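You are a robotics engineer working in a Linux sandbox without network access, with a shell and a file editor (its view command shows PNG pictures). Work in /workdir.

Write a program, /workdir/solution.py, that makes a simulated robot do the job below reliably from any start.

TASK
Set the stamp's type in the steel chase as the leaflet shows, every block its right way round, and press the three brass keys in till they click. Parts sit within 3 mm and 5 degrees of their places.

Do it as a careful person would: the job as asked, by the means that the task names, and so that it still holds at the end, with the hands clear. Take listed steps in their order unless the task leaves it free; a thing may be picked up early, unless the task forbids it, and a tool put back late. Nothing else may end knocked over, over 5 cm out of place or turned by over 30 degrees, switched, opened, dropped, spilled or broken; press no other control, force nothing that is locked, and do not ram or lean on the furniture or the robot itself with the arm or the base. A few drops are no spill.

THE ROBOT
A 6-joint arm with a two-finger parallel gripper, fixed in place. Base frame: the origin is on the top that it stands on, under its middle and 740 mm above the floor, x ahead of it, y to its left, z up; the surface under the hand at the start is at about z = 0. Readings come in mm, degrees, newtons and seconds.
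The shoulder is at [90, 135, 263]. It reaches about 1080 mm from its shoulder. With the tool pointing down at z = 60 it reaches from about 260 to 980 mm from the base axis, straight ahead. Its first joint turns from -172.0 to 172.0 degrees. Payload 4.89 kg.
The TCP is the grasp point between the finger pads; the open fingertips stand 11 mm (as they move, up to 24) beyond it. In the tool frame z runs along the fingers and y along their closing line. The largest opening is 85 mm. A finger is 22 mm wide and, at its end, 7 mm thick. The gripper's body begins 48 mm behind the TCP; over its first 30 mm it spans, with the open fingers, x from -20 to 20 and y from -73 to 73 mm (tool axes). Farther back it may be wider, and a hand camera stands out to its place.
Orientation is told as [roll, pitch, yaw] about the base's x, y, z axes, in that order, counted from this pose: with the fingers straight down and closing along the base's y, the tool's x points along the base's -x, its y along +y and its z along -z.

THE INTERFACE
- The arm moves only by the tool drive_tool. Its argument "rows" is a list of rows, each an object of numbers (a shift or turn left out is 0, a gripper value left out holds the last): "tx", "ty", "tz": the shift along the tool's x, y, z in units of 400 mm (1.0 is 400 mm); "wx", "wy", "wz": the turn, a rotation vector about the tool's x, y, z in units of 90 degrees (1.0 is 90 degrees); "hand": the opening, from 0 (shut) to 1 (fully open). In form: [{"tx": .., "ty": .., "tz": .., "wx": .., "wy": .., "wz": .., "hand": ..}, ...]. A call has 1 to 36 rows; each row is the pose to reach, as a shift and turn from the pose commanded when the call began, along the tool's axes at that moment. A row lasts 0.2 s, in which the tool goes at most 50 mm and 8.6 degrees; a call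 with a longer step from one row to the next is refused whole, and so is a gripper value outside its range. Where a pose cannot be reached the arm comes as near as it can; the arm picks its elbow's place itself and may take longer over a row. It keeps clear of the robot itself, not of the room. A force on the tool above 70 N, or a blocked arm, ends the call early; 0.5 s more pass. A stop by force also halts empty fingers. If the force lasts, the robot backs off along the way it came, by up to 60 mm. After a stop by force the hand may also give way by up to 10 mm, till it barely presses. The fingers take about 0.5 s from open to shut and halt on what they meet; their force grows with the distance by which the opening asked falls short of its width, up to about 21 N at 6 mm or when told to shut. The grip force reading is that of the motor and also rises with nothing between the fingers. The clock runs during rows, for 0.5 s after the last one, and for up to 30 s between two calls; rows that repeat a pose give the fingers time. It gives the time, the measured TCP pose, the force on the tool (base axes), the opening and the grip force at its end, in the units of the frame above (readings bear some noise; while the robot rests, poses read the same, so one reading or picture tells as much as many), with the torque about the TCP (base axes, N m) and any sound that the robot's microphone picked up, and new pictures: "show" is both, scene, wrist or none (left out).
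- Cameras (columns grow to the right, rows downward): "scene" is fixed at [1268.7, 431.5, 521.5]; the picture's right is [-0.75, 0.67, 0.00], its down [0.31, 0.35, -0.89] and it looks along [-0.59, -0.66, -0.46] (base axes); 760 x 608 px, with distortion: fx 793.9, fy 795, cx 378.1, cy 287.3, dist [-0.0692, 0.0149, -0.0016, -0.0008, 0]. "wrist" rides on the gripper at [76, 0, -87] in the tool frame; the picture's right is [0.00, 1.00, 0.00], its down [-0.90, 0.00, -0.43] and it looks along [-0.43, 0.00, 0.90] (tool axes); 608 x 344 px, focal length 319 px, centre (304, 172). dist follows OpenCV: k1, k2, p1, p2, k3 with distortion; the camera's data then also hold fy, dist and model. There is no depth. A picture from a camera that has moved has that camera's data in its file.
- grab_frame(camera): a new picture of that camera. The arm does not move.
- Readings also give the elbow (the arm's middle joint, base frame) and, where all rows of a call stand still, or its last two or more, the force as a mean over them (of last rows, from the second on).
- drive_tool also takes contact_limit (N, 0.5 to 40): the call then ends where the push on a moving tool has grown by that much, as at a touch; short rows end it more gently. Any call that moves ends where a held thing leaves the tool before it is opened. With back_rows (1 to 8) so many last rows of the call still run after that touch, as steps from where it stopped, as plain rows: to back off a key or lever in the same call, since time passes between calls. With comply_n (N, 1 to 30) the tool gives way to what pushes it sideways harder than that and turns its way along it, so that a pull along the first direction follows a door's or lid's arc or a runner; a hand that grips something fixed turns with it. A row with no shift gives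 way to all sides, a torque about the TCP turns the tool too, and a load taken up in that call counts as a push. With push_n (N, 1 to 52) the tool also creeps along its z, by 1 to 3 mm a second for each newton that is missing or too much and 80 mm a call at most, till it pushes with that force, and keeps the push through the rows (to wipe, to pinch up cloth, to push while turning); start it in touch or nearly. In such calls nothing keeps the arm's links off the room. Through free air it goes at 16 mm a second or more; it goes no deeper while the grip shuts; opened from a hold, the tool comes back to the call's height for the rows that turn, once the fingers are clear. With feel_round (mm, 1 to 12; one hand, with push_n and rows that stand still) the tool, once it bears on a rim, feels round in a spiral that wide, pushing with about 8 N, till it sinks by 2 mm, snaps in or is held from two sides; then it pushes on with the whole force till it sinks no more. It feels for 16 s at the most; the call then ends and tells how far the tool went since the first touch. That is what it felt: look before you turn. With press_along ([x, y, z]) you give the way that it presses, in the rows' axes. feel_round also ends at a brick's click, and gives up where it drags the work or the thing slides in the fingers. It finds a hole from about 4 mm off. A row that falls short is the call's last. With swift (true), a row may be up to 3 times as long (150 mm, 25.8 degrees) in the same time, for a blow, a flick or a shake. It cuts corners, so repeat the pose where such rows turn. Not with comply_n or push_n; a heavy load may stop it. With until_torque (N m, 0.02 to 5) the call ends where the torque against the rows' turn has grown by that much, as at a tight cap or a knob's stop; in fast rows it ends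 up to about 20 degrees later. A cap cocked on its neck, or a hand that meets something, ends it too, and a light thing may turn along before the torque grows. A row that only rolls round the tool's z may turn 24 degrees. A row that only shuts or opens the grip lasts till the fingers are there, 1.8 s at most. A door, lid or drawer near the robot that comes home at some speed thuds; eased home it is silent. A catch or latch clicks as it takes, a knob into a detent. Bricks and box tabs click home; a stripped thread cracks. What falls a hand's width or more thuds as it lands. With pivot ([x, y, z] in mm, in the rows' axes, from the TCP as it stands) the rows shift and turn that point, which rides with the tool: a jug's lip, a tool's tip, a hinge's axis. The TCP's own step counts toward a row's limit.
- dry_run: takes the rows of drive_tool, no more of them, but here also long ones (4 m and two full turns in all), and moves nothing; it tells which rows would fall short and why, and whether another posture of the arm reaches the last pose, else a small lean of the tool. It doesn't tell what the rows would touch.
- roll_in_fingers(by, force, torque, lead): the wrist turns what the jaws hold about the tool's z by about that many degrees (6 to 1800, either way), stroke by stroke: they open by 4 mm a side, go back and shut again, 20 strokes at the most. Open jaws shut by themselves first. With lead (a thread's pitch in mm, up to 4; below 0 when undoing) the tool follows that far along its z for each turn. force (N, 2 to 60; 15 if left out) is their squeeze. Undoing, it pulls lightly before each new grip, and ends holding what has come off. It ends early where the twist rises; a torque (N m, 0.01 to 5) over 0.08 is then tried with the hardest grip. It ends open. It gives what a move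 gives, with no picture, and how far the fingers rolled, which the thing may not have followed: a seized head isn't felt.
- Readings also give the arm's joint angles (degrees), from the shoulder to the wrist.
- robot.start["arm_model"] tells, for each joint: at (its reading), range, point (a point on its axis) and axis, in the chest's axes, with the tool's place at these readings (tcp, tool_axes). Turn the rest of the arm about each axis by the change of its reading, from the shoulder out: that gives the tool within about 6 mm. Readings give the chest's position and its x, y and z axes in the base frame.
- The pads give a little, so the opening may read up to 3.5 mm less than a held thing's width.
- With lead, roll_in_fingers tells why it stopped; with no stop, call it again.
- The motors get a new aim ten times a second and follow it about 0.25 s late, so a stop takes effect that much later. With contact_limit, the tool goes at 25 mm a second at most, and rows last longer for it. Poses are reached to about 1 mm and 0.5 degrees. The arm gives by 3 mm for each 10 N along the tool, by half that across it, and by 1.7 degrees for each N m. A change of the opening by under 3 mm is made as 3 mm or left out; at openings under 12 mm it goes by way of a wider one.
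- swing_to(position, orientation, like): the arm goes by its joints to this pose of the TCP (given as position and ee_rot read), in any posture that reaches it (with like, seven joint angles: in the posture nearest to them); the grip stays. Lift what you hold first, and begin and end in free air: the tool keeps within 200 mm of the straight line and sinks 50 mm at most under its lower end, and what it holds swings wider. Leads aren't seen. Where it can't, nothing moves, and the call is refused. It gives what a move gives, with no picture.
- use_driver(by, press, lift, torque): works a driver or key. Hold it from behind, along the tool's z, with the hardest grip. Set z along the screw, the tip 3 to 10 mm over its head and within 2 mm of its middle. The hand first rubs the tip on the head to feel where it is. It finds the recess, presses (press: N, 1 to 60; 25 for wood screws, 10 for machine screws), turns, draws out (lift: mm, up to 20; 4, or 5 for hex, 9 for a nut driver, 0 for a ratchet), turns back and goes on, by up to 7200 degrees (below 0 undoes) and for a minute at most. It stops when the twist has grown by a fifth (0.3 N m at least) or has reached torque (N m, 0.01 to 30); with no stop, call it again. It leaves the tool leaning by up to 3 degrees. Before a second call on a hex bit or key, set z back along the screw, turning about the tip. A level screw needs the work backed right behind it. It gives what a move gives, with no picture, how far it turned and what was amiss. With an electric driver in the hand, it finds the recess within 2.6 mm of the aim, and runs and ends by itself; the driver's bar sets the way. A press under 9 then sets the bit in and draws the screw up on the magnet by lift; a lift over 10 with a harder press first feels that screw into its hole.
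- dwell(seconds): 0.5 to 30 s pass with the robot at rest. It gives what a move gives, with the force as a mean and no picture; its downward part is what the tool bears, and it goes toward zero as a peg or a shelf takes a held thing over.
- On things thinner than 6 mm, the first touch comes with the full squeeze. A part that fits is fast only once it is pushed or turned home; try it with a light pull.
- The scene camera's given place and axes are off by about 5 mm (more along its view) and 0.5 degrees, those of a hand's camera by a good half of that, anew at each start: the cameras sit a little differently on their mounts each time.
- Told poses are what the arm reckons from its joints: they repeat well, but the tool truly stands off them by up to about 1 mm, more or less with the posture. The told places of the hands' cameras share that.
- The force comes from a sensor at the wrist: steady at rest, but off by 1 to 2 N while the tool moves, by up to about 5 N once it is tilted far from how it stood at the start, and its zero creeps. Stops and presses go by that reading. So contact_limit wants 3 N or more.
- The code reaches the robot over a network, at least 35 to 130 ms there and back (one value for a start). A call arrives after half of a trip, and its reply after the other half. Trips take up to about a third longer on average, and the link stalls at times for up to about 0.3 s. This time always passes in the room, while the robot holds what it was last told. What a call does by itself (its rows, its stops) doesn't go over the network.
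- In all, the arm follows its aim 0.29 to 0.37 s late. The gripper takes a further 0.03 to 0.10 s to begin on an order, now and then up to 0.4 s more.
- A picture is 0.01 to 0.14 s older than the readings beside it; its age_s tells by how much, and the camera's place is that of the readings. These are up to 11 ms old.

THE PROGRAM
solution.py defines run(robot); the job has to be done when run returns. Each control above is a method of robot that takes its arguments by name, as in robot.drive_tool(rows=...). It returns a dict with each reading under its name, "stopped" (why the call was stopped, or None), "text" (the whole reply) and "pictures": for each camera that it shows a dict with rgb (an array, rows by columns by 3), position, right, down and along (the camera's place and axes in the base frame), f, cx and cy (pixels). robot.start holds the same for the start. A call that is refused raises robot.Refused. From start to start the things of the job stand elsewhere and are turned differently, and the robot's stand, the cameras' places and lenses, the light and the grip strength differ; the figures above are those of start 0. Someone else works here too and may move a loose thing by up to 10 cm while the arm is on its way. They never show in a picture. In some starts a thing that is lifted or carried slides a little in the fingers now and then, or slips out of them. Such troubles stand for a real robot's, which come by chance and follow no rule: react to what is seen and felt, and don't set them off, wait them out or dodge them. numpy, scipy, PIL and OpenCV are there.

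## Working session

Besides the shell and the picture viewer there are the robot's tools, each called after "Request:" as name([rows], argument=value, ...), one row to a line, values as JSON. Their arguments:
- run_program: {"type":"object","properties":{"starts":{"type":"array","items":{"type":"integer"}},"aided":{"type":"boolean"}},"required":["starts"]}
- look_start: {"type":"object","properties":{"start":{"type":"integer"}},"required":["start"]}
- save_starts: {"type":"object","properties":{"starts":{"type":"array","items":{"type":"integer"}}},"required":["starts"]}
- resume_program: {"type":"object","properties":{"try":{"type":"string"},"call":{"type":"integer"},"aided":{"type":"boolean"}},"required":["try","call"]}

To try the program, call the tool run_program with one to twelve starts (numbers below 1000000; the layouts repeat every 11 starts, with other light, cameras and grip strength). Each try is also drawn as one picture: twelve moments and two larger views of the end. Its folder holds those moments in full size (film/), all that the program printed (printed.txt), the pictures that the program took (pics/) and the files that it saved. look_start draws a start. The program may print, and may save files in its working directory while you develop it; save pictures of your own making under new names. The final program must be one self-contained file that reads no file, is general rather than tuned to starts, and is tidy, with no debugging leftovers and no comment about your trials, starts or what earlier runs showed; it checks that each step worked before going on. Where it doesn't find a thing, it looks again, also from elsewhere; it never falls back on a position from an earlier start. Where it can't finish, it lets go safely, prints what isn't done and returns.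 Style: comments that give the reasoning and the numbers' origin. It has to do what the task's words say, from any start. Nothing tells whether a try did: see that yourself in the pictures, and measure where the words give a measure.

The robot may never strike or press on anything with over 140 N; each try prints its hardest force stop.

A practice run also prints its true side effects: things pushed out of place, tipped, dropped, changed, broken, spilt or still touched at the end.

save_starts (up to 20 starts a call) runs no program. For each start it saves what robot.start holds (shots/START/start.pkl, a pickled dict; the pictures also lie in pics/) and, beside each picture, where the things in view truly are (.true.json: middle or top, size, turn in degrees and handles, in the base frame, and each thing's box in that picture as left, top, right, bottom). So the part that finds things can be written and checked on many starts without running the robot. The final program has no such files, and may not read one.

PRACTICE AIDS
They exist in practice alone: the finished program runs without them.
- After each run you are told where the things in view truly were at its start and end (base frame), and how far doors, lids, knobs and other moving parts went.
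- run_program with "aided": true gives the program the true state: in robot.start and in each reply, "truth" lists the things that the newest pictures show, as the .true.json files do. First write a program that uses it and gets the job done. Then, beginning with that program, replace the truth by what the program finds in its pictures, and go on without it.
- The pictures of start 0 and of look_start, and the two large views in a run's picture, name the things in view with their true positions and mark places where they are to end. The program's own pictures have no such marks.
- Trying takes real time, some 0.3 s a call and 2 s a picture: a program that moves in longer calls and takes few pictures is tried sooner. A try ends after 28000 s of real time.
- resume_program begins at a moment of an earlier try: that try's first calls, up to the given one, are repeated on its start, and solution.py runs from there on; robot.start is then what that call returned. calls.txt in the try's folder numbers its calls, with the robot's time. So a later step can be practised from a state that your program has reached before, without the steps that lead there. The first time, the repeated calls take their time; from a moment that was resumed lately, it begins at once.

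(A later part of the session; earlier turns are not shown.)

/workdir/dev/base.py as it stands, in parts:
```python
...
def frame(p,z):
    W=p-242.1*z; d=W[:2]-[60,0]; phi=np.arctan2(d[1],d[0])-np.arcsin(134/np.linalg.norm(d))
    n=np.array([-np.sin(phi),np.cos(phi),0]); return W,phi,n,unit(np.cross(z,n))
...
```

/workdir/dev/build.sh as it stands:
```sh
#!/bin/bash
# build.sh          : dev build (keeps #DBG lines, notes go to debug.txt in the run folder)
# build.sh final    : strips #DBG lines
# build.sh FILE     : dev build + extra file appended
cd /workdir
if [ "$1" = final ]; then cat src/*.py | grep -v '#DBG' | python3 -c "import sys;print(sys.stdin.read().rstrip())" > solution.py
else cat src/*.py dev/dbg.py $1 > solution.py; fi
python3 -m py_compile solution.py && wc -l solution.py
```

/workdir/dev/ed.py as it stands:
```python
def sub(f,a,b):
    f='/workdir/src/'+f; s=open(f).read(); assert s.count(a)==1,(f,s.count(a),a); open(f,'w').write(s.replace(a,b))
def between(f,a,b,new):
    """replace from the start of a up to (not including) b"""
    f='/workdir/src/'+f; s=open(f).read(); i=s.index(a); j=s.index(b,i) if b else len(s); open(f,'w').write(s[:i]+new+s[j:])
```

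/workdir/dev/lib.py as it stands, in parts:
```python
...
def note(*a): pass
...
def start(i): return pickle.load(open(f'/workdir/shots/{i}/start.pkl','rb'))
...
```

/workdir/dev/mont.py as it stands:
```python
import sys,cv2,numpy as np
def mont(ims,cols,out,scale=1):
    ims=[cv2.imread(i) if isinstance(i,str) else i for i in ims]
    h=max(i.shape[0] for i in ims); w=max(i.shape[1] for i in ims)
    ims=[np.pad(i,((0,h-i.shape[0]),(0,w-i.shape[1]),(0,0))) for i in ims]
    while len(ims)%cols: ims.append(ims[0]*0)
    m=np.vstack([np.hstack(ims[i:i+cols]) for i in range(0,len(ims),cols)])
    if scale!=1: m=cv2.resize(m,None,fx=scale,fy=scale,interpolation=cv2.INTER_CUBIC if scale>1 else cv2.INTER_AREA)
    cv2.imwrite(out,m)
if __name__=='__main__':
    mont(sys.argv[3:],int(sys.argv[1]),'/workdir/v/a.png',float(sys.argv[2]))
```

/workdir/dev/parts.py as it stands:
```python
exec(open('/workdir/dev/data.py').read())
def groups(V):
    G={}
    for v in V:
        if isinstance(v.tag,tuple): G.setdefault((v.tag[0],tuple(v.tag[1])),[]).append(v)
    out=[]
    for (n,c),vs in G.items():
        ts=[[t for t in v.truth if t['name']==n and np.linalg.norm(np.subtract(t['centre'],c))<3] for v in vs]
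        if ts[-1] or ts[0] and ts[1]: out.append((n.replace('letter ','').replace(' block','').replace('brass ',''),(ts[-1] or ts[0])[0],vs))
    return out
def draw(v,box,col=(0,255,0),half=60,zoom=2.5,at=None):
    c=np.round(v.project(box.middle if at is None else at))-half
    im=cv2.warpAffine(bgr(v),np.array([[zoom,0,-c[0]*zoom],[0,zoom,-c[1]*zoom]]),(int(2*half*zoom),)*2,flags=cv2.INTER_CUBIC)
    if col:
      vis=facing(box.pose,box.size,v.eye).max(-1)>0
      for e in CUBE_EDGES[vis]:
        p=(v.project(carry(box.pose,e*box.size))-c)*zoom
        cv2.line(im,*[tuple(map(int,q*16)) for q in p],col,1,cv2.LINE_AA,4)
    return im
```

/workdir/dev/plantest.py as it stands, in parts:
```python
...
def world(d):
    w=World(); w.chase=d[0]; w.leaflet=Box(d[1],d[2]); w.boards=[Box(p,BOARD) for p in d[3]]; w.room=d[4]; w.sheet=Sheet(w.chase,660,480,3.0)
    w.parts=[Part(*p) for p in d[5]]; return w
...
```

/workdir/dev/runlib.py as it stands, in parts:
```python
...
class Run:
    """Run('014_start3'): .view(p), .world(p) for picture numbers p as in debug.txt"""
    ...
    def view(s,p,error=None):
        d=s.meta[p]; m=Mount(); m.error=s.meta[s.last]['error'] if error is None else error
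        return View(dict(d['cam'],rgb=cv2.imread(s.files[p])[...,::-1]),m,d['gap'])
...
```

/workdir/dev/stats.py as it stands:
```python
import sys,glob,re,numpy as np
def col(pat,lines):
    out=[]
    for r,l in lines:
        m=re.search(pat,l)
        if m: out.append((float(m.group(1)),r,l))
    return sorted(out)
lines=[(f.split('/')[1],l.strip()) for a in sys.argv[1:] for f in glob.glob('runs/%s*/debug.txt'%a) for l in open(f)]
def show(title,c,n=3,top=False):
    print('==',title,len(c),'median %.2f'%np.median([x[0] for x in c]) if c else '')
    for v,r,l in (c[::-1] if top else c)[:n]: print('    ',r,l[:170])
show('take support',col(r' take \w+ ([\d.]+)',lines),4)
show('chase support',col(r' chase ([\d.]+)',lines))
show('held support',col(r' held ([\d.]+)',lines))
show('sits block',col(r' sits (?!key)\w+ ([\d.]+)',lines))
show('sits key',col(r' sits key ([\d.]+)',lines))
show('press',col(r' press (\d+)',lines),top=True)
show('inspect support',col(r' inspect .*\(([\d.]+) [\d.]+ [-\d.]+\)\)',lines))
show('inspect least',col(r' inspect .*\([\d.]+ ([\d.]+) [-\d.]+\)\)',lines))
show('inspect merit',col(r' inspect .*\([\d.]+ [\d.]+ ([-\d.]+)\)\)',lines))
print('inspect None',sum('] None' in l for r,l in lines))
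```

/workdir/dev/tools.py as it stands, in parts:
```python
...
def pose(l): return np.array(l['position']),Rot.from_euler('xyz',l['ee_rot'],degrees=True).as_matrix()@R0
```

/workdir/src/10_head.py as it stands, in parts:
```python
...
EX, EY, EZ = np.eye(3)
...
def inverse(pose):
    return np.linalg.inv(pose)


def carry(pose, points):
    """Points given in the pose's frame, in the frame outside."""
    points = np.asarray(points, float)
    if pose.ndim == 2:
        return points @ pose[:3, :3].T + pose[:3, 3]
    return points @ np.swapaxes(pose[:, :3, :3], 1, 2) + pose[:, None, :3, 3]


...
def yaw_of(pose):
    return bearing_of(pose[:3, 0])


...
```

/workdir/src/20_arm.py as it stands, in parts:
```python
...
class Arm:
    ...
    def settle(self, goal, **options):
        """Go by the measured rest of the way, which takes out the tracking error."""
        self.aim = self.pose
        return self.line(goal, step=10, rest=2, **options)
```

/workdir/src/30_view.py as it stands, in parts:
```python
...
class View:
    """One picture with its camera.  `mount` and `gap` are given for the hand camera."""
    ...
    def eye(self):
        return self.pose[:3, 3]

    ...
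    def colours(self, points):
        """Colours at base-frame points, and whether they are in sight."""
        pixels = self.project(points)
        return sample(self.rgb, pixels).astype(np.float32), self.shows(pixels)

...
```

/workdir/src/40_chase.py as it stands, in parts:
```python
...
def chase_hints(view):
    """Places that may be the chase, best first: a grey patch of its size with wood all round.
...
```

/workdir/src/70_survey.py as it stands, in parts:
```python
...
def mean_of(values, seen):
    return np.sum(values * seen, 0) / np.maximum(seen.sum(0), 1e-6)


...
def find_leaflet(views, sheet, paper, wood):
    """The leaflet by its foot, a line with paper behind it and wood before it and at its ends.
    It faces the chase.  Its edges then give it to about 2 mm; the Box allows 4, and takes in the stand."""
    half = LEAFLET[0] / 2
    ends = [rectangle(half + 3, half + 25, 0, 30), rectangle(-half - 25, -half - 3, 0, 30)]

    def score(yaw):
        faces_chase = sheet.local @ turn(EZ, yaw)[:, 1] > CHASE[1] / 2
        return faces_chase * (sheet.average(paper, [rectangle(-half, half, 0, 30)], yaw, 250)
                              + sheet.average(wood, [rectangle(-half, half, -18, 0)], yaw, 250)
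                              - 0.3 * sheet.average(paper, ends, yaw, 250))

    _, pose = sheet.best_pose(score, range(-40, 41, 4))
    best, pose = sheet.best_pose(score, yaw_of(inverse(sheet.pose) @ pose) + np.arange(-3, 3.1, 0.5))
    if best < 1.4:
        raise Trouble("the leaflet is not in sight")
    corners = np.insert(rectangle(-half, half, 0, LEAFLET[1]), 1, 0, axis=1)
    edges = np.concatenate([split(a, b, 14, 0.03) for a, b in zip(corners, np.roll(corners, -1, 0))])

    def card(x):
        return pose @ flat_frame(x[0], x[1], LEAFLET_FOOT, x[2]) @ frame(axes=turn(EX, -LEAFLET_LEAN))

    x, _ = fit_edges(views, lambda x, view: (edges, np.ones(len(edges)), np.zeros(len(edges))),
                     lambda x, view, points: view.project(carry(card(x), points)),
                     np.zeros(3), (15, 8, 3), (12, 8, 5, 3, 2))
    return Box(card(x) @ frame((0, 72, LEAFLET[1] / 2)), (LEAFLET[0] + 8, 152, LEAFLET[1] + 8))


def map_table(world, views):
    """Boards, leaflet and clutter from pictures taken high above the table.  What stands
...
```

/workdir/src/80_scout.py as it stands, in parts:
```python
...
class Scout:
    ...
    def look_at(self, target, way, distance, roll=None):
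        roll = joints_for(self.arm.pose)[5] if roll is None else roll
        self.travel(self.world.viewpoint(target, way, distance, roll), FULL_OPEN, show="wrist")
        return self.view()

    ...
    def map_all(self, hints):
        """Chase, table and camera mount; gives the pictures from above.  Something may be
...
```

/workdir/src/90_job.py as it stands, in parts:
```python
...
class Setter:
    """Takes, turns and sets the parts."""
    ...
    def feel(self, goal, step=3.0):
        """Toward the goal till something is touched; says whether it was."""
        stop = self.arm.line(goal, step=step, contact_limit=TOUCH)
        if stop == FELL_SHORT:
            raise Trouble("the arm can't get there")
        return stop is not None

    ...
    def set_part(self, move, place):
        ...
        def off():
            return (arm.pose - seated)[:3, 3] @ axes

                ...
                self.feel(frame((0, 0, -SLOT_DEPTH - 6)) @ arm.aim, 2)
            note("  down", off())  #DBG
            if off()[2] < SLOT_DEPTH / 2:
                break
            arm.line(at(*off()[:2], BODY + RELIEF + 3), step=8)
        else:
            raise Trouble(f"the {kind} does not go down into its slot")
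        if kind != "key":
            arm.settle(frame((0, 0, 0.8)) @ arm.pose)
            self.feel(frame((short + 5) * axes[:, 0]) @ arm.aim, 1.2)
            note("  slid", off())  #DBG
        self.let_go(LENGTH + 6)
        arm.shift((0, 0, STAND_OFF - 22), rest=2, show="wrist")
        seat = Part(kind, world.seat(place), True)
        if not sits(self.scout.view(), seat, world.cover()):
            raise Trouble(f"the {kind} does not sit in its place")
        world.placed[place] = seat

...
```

Request:
run_program(starts=[32,37,38,39,40,41])

```text
start 32: the program ran to its end; ended at 1473 s after 552 calls; force stops 0; side effects: none; picture: runs/028_start32/film.png
truly, at the start (base frame, mm): letter h block middle [647.0, -580.0, 21.0], turned 139.0 degrees; letter a block middle [918.0, -600.0, 12.0], turned 129.0 degrees; letter n block middle [671.0, -703.0, 21.0], turned 86.0 degrees; letter d block middle [615.0, -517.0, 12.0], turned 70.0 degrees; letter m block middle [738.0, -671.0, 21.0], turned -133.0 degrees; letter a block middle [548.0, -579.0, 12.0], turned 69.0 degrees; letter d block middle [739.0, -593.0, 21.0], turned -154.0 degrees; letter e block middle [865.0, -672.0, 12.0], turned 39.0 degrees; star block middle [397.0, -300.0, 21.0], turned 132.0 degrees; moon block middle [508.0, -591.0, 12.0], turned 23.0 degrees; heart block middle [239.0, -371.0, 12.0], turned -22.0 degrees; tree block middle [366.0, -469.0, 12.0], turned 34.0 degrees; brass key middle [513.0, -282.0, 17.0], turned 34.0 degrees; brass key middle [440.0, -253.0, 20.0], turned 138.0 degrees; brass key middle [388.0, -235.0, 17.0], turned 86.0 degrees; stamp leaflet middle [357.0, -665.0, 133.0], turned 133.0 degrees
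truly, at the end (base frame, mm): letter h block middle [506.0, -459.0, 20.0], turned 135.0 degrees; letter a block middle [555.0, -446.0, 20.0], turned 135.0 degrees; letter n block middle [536.0, -489.0, 20.0], turned 135.0 degrees; letter d block middle [550.0, -503.0, 20.0], turned 135.0 degrees; letter m block middle [539.0, -430.0, 20.0], turned 135.0 degrees; letter a block middle [522.0, -474.0, 20.0], turned 135.0 degrees; letter d block middle [570.0, -461.0, 20.0], turned 135.0 degrees; letter e block middle [582.0, -473.0, 20.0], turned 135.0 degrees; star block middle [569.0, -398.0, 20.0], turned 135.0 degrees; moon block middle [584.0, -412.0, 20.0], turned 135.0 degrees; heart block middle [597.0, -426.0, 20.0], turned 135.0 degrees; tree block middle [612.0, -440.0, 20.0], turned 135.0 degrees; brass key middle [595.0, -485.0, 19.0], turned 135.0 degrees; brass key middle [563.0, -516.0, 19.0], turned 135.0 degrees; brass key middle [626.0, -454.0, 19.0], turned -45.0 degrees; steel chase middle [565.0, -456.0, 10.0], turned 135.0 degrees
Row 2, A: the A does not sit in its place.
All type is set and the three keys have clicked.

start 37: the program ran to its end; ended at 1483 s after 534 calls; force stops 0; side effects: none; picture: runs/028_start37/film.png
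truly, at the start (base frame, mm): letter h block middle [806.0, -81.0, 12.0], turned -103.0 degrees; letter a block middle [1014.0, 8.0, 21.0], turned -145.0 degrees; letter n block middle [951.0, -125.0, 21.0], turned -10.0 degrees; letter d block middle [868.0, 11.0, 21.0], turned 175.0 degrees; letter m block middle [996.0, -53.0, 21.0], turned -88.0 degrees; letter a block middle [709.0, -123.0, 12.0], turned -54.0 degrees; letter d block middle [932.0, 11.0, 21.0], turned 6.0 degrees; letter e block middle [1021.0, -187.0, 12.0], turned 152.0 degrees; star block middle [512.0, -53.0, 21.0], turned 174.0 degrees; moon block middle [662.0, -126.0, 12.0], turned -91.0 degrees; heart block middle [459.0, -130.0, 21.0], turned 7.0 degrees; tree block middle [602.0, -129.0, 21.0], turned 113.0 degrees; brass key middle [633.0, 11.0, 8.0], turned 75.0 degrees; brass key middle [544.0, 90.0, 8.0], turned 55.0 degrees; brass key middle [400.0, -1.0, 12.0], turned -172.0 degrees; teal gift tray middle [302.0, -343.0, 18.0], turned 180.0 degrees
truly, at the end (base frame, mm): letter h block middle [683.0, -67.0, 20.0], turned -180.0 degrees; letter a block middle [708.0, -23.0, 20.0], turned -180.0 degrees; letter n block middle [725.0, -67.0, 20.0], turned 0.0 degrees; letter d block middle [745.0, -67.0, 20.0], turned -180.0 degrees; letter m block middle [685.0, -23.0, 20.0], turned -180.0 degrees; letter a block middle [704.0, -67.0, 20.0], turned -180.0 degrees; letter d block middle [729.0, -23.0, 20.0], turned -180.0 degrees; letter e block middle [746.0, -23.0, 20.0], turned -180.0 degrees; star block middle [684.0, 21.0, 20.0], turned -180.0 degrees; moon block middle [704.0, 21.0, 20.0], turned -180.0 degrees; heart block middle [724.0, 21.0, 20.0], turned -180.0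 degrees; tree block middle [744.0, 21.0, 20.0], turned -180.0 degrees; brass key middle [763.0, -67.0, 19.0], turned 180.0 degrees; brass key middle [763.0, -23.0, 19.0], turned 180.0 degrees; brass key middle [763.0, 21.0, 19.0], turned 0.0 degrees; steel chase middle [722.0, -23.0, 10.0], turned -180.0 degrees
Looking again: the leaflet is not in sight.
Row 3, star: the part slipped out.
All type is set and the three keys have clicked.

start 38: the program ran to its end; ended at 1244 s after 461 calls; force stops 0; side effects: none; picture: runs/028_start38/film.png
truly, at the start (base frame, mm): letter h block middle [197.0, 559.0, 11.0], turned -97.0 degrees; letter a block middle [134.0, 842.0, 12.0], turned 12.0 degrees; letter n block middle [379.0, 748.0, 12.0], turned 82.0 degrees; letter d block middle [139.0, 618.0, 21.0], turned -95.0 degrees; letter m block middle [203.0, 746.0, 21.0], turned 2.0 degrees; letter a block middle [304.0, 538.0, 12.0], turned 63.0 degrees; letter d block middle [139.0, 682.0, 21.0], turned 96.0 degrees; letter e block middle [270.0, 827.0, 12.0], turned -164.0 degrees; star block middle [199.0, 261.0, 21.0], turned -91.0 degrees; moon block middle [318.0, 407.0, 12.0], turned 42.0 degrees; heart block middle [291.0, 210.0, 21.0], turned 15.0 degrees; tree block middle [263.0, 266.0, 21.0], turned -80.0 degrees; brass key middle [81.0, 365.0, 8.0], turned -93.0 degrees; brass key middle [118.0, 277.0, 17.0], turned 52.0 degrees; brass key middle [190.0, 194.0, 17.0], turned 120.0 degrees
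truly, at the end (base frame, mm): letter h block middle [217.0, 433.0, 20.0], turned -90.0 degrees; letter a block middle [173.0, 458.0, 20.0], turned -90.0 degrees; letter n block middle [217.0, 475.0, 20.0], turned 90.0 degrees; letter d block middle [217.0, 495.0, 20.0], turned -90.0 degrees; letter m block middle [173.0, 435.0, 20.0], turned -90.0 degrees; letter a block middle [217.0, 454.0, 20.0], turned -90.0 degrees; letter d block middle [173.0, 479.0, 20.0], turned -90.0 degrees; letter e block middle [173.0, 496.0, 20.0], turned -90.0 degrees; star block middle [129.0, 433.0, 20.0], turned -90.0 degrees; moon block middle [129.0, 454.0, 20.0], turned -90.0 degrees; heart block middle [129.0, 473.0, 20.0], turned -90.0 degrees; tree block middle [129.0, 494.0, 20.0], turned -90.0 degrees; brass key middle [217.0, 513.0, 19.0], turned -89.0 degrees; brass key middle [129.0, 513.0, 19.0], turned 90.0 degrees; brass key middle [173.0, 513.0, 19.0], turned -91.0 degrees; steel chase middle [173.0, 472.0, 10.0], turned -90.0 degrees
Row 1, H: the part slipped out.
Row 3, heart: the part slipped out.
Row 3, key: the part slipped out.
All type is set and the three keys have clicked.

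start 39: the program ran to its end; ended at 1423 s after 530 calls; force stops 0; side effects: none; picture: runs/028_start39/film.png
truly, at the start (base frame, mm): letter h block middle [618.0, -203.0, 21.0], turned -176.0 degrees; letter a block middle [748.0, 1.0, 12.0], turned -8.0 degrees; letter n block middle [686.0, -335.0, 10.0], turned -122.0 degrees; letter d block middle [618.0, -139.0, 21.0], turned 175.0 degrees; letter m block middle [746.0, -203.0, 21.0], turned -88.0 degrees; letter a block middle [559.0, -296.0, 11.0], turned 104.0 degrees; letter d block middle [709.0, -138.0, 21.0], turned 43.0 degrees; letter e block middle [779.0, -373.0, 12.0], turned 1.0 degrees; star block middle [257.0, -206.0, 21.0], turned 172.0 degrees; moon block middle [292.0, -302.0, 21.0], turned 70.0 degrees; heart block middle [191.0, -268.0, 21.0], turned -4.0 degrees; tree block middle [255.0, -270.0, 21.0], turned -177.0 degrees; brass key middle [375.0, -169.0, 8.0], turned -50.0 degrees; brass key middle [260.0, -50.0, 8.0], turned 138.0 degrees; brass key middle [224.0, -163.0, 17.0], turned 90.0 degrees; steel chase middle [472.0, -173.0, 10.0], turned 180.0 degrees
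truly, at the end (base frame, mm): letter h block middle [433.0, -217.0, 20.0], turned 180.0 degrees; letter a block middle [454.0, -217.0, 20.0], turned 180.0 degrees; letter n block middle [475.0, -217.0, 20.0], turned 180.0 degrees; letter d block middle [495.0, -217.0, 20.0], turned 180.0 degrees; letter m block middle [435.0, -173.0, 20.0], turned 180.0 degrees; letter a block middle [458.0, -173.0, 20.0], turned 180.0 degrees; letter d block middle [479.0, -173.0, 20.0], turned 180.0 degrees; letter e block middle [496.0, -173.0, 20.0], turned 180.0 degrees; star block middle [434.0, -129.0, 20.0], turned 180.0 degrees; moon block middle [454.0, -129.0, 20.0], turned -180.0 degrees; heart block middle [474.0, -129.0, 20.0], turned -180.0 degrees; tree block middle [494.0, -129.0, 20.0], turned -180.0 degrees; brass key middle [513.0, -217.0, 19.0], turned 180.0 degrees; brass key middle [513.0, -173.0, 19.0], turned 180.0 degrees; brass key middle [513.0, -129.0, 19.0], turned 0.0 degrees; steel chase middle [472.0, -173.0, 10.0], turned 180.0 degrees
Row 1, H: the H does not sit in its place.
All type is set and the three keys have clicked.

start 40: the program ran to its end; ended at 1324 s after 508 calls; force stops 0; side effects: none; picture: runs/028_start40/film.png
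truly, at the start (base frame, mm): letter h block middle [568.0, -253.0, 21.0], turned -176.0 degrees; letter a block middle [731.0, -169.0, 21.0], turned -48.0 degrees; letter n block middle [656.0, -381.0, 10.0], turned 171.0 degrees; letter d block middle [568.0, -189.0, 21.0], turned 175.0 degrees; letter m block middle [696.0, -253.0, 21.0], turned -88.0 degrees; letter a block middle [473.0, -357.0, 12.0], turned -14.0 degrees; letter d block middle [665.0, -188.0, 21.0], turned 151.0 degrees; letter e block middle [729.0, -323.0, 21.0], turned 6.0 degrees; star block middle [206.0, -255.0, 21.0], turned -177.0 degrees; moon block middle [345.0, -322.0, 12.0], turned 109.0 degrees; heart block middle [197.0, -380.0, 12.0], turned -15.0 degrees; tree block middle [271.0, -270.0, 21.0], turned -36.0 degrees; brass key middle [307.0, -167.0, 12.0], turned -23.0 degrees; brass key middle [293.0, -224.0, 17.0], turned 19.0 degrees; brass key middle [133.0, -250.0, 17.0], turned -178.0 degrees; steel chase middle [422.0, -223.0, 10.0], turned 180.0 degrees
truly, at the end (base frame, mm): letter h block middle [382.0, -267.0, 20.0], turned 180.0 degrees; letter a block middle [408.0, -223.0, 20.0], turned 180.0 degrees; letter n block middle [425.0, -267.0, 20.0], turned 0.0 degrees; letter d block middle [444.0, -267.0, 20.0], turned 180.0 degrees; letter m block middle [385.0, -223.0, 20.0], turned 180.0 degrees; letter a block middle [404.0, -267.0, 20.0], turned 180.0 degrees; letter d block middle [429.0, -223.0, 20.0], turned 180.0 degrees; letter e block middle [446.0, -223.0, 20.0], turned 180.0 degrees; star block middle [384.0, -179.0, 20.0], turned 180.0 degrees; moon block middle [404.0, -179.0, 20.0], turned 180.0 degrees; heart block middle [424.0, -179.0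, 20.0], turned 180.0 degrees; tree block middle [444.0, -179.0, 20.0], turned 180.0 degrees; brass key middle [463.0, -267.0, 19.0], turned -180.0 degrees; brass key middle [463.0, -223.0, 19.0], turned 179.0 degrees; brass key middle [463.0, -179.0, 19.0], turned 180.0 degrees; steel chase middle [422.0, -223.0, 10.0], turned 180.0 degrees
Row 2, E: the part has slid in the fingers.
Row 2, E: the part has slid in the fingers.
Row 2, E: the part has slid in the fingers.
All type is set and the three keys have clicked.

start 41: the program ran to its end; ended at 1028 s after 414 calls; force stops 0; side effects: none; picture: runs/028_start41/film.png
truly, at the start (base frame, mm): letter h block middle [541.0, -687.0, 21.0], turned 139.0 degrees; letter a block middle [740.0, -591.0, 12.0], turned 85.0 degrees; letter n block middle [529.0, -887.0, 12.0], turned -83.0 degrees; letter d block middle [540.0, -612.0, 12.0], turned 71.0 degrees; letter m block middle [631.0, -777.0, 21.0], turned -133.0 degrees; letter a block middle [503.0, -709.0, 21.0], turned 99.0 degrees; letter d block middle [631.0, -687.0, 21.0], turned -39.0 degrees; letter e block middle [695.0, -834.0, 12.0], turned 93.0 degrees; star block middle [289.0, -435.0, 21.0], turned 129.0 degrees; moon block middle [338.0, -526.0, 21.0], turned -82.0 degrees; heart block middle [148.0, -372.0, 12.0], turned 65.0 degrees; tree block middle [209.0, -477.0, 21.0], turned -50.0 degrees; brass key middle [399.0, -404.0, 17.0], turned 41.0 degrees; brass key middle [298.0, -387.0, 17.0], turned 0.0 degrees; brass key middle [317.0, -293.0, 8.0], turned 41.0 degrees; ornament board middle [289.0, -435.0, 5.0], turned 135.0 degrees
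truly, at the end (base frame, mm): letter h block middle [400.0, -566.0, 20.0], turned 135.0 degrees; letter a block middle [449.0, -552.0, 20.0], turned 135.0 degrees; letter n block middle [430.0, -596.0, 20.0], turned 135.0 degrees; letter d block middle [444.0, -610.0, 20.0], turned 135.0 degrees; letter m block middle [433.0, -536.0, 20.0], turned 135.0 degrees; letter a block middle [415.0, -581.0, 20.0], turned 135.0 degrees; letter d block middle [464.0, -567.0, 20.0], turned 135.0 degrees; letter e block middle [476.0, -579.0, 20.0], turned 135.0 degrees; star block middle [463.0, -504.0, 20.0], turned 135.0 degrees; moon block middle [477.0, -518.0, 20.0], turned 135.0 degrees; heart block middle [491.0, -532.0, 20.0], turned 135.0 degrees; tree block middle [505.0, -547.0, 20.0], turned 135.0 degrees; brass key middle [457.0, -623.0, 19.0], turned 135.0 degrees; brass key middle [488.0, -591.0, 19.0], turned 135.0 degrees; brass key middle [519.0, -560.0, 19.0], turned 135.0 degrees; steel chase middle [459.0, -562.0, 10.0], turned 135.0 degrees
All type is set and the three keys have clicked.
```

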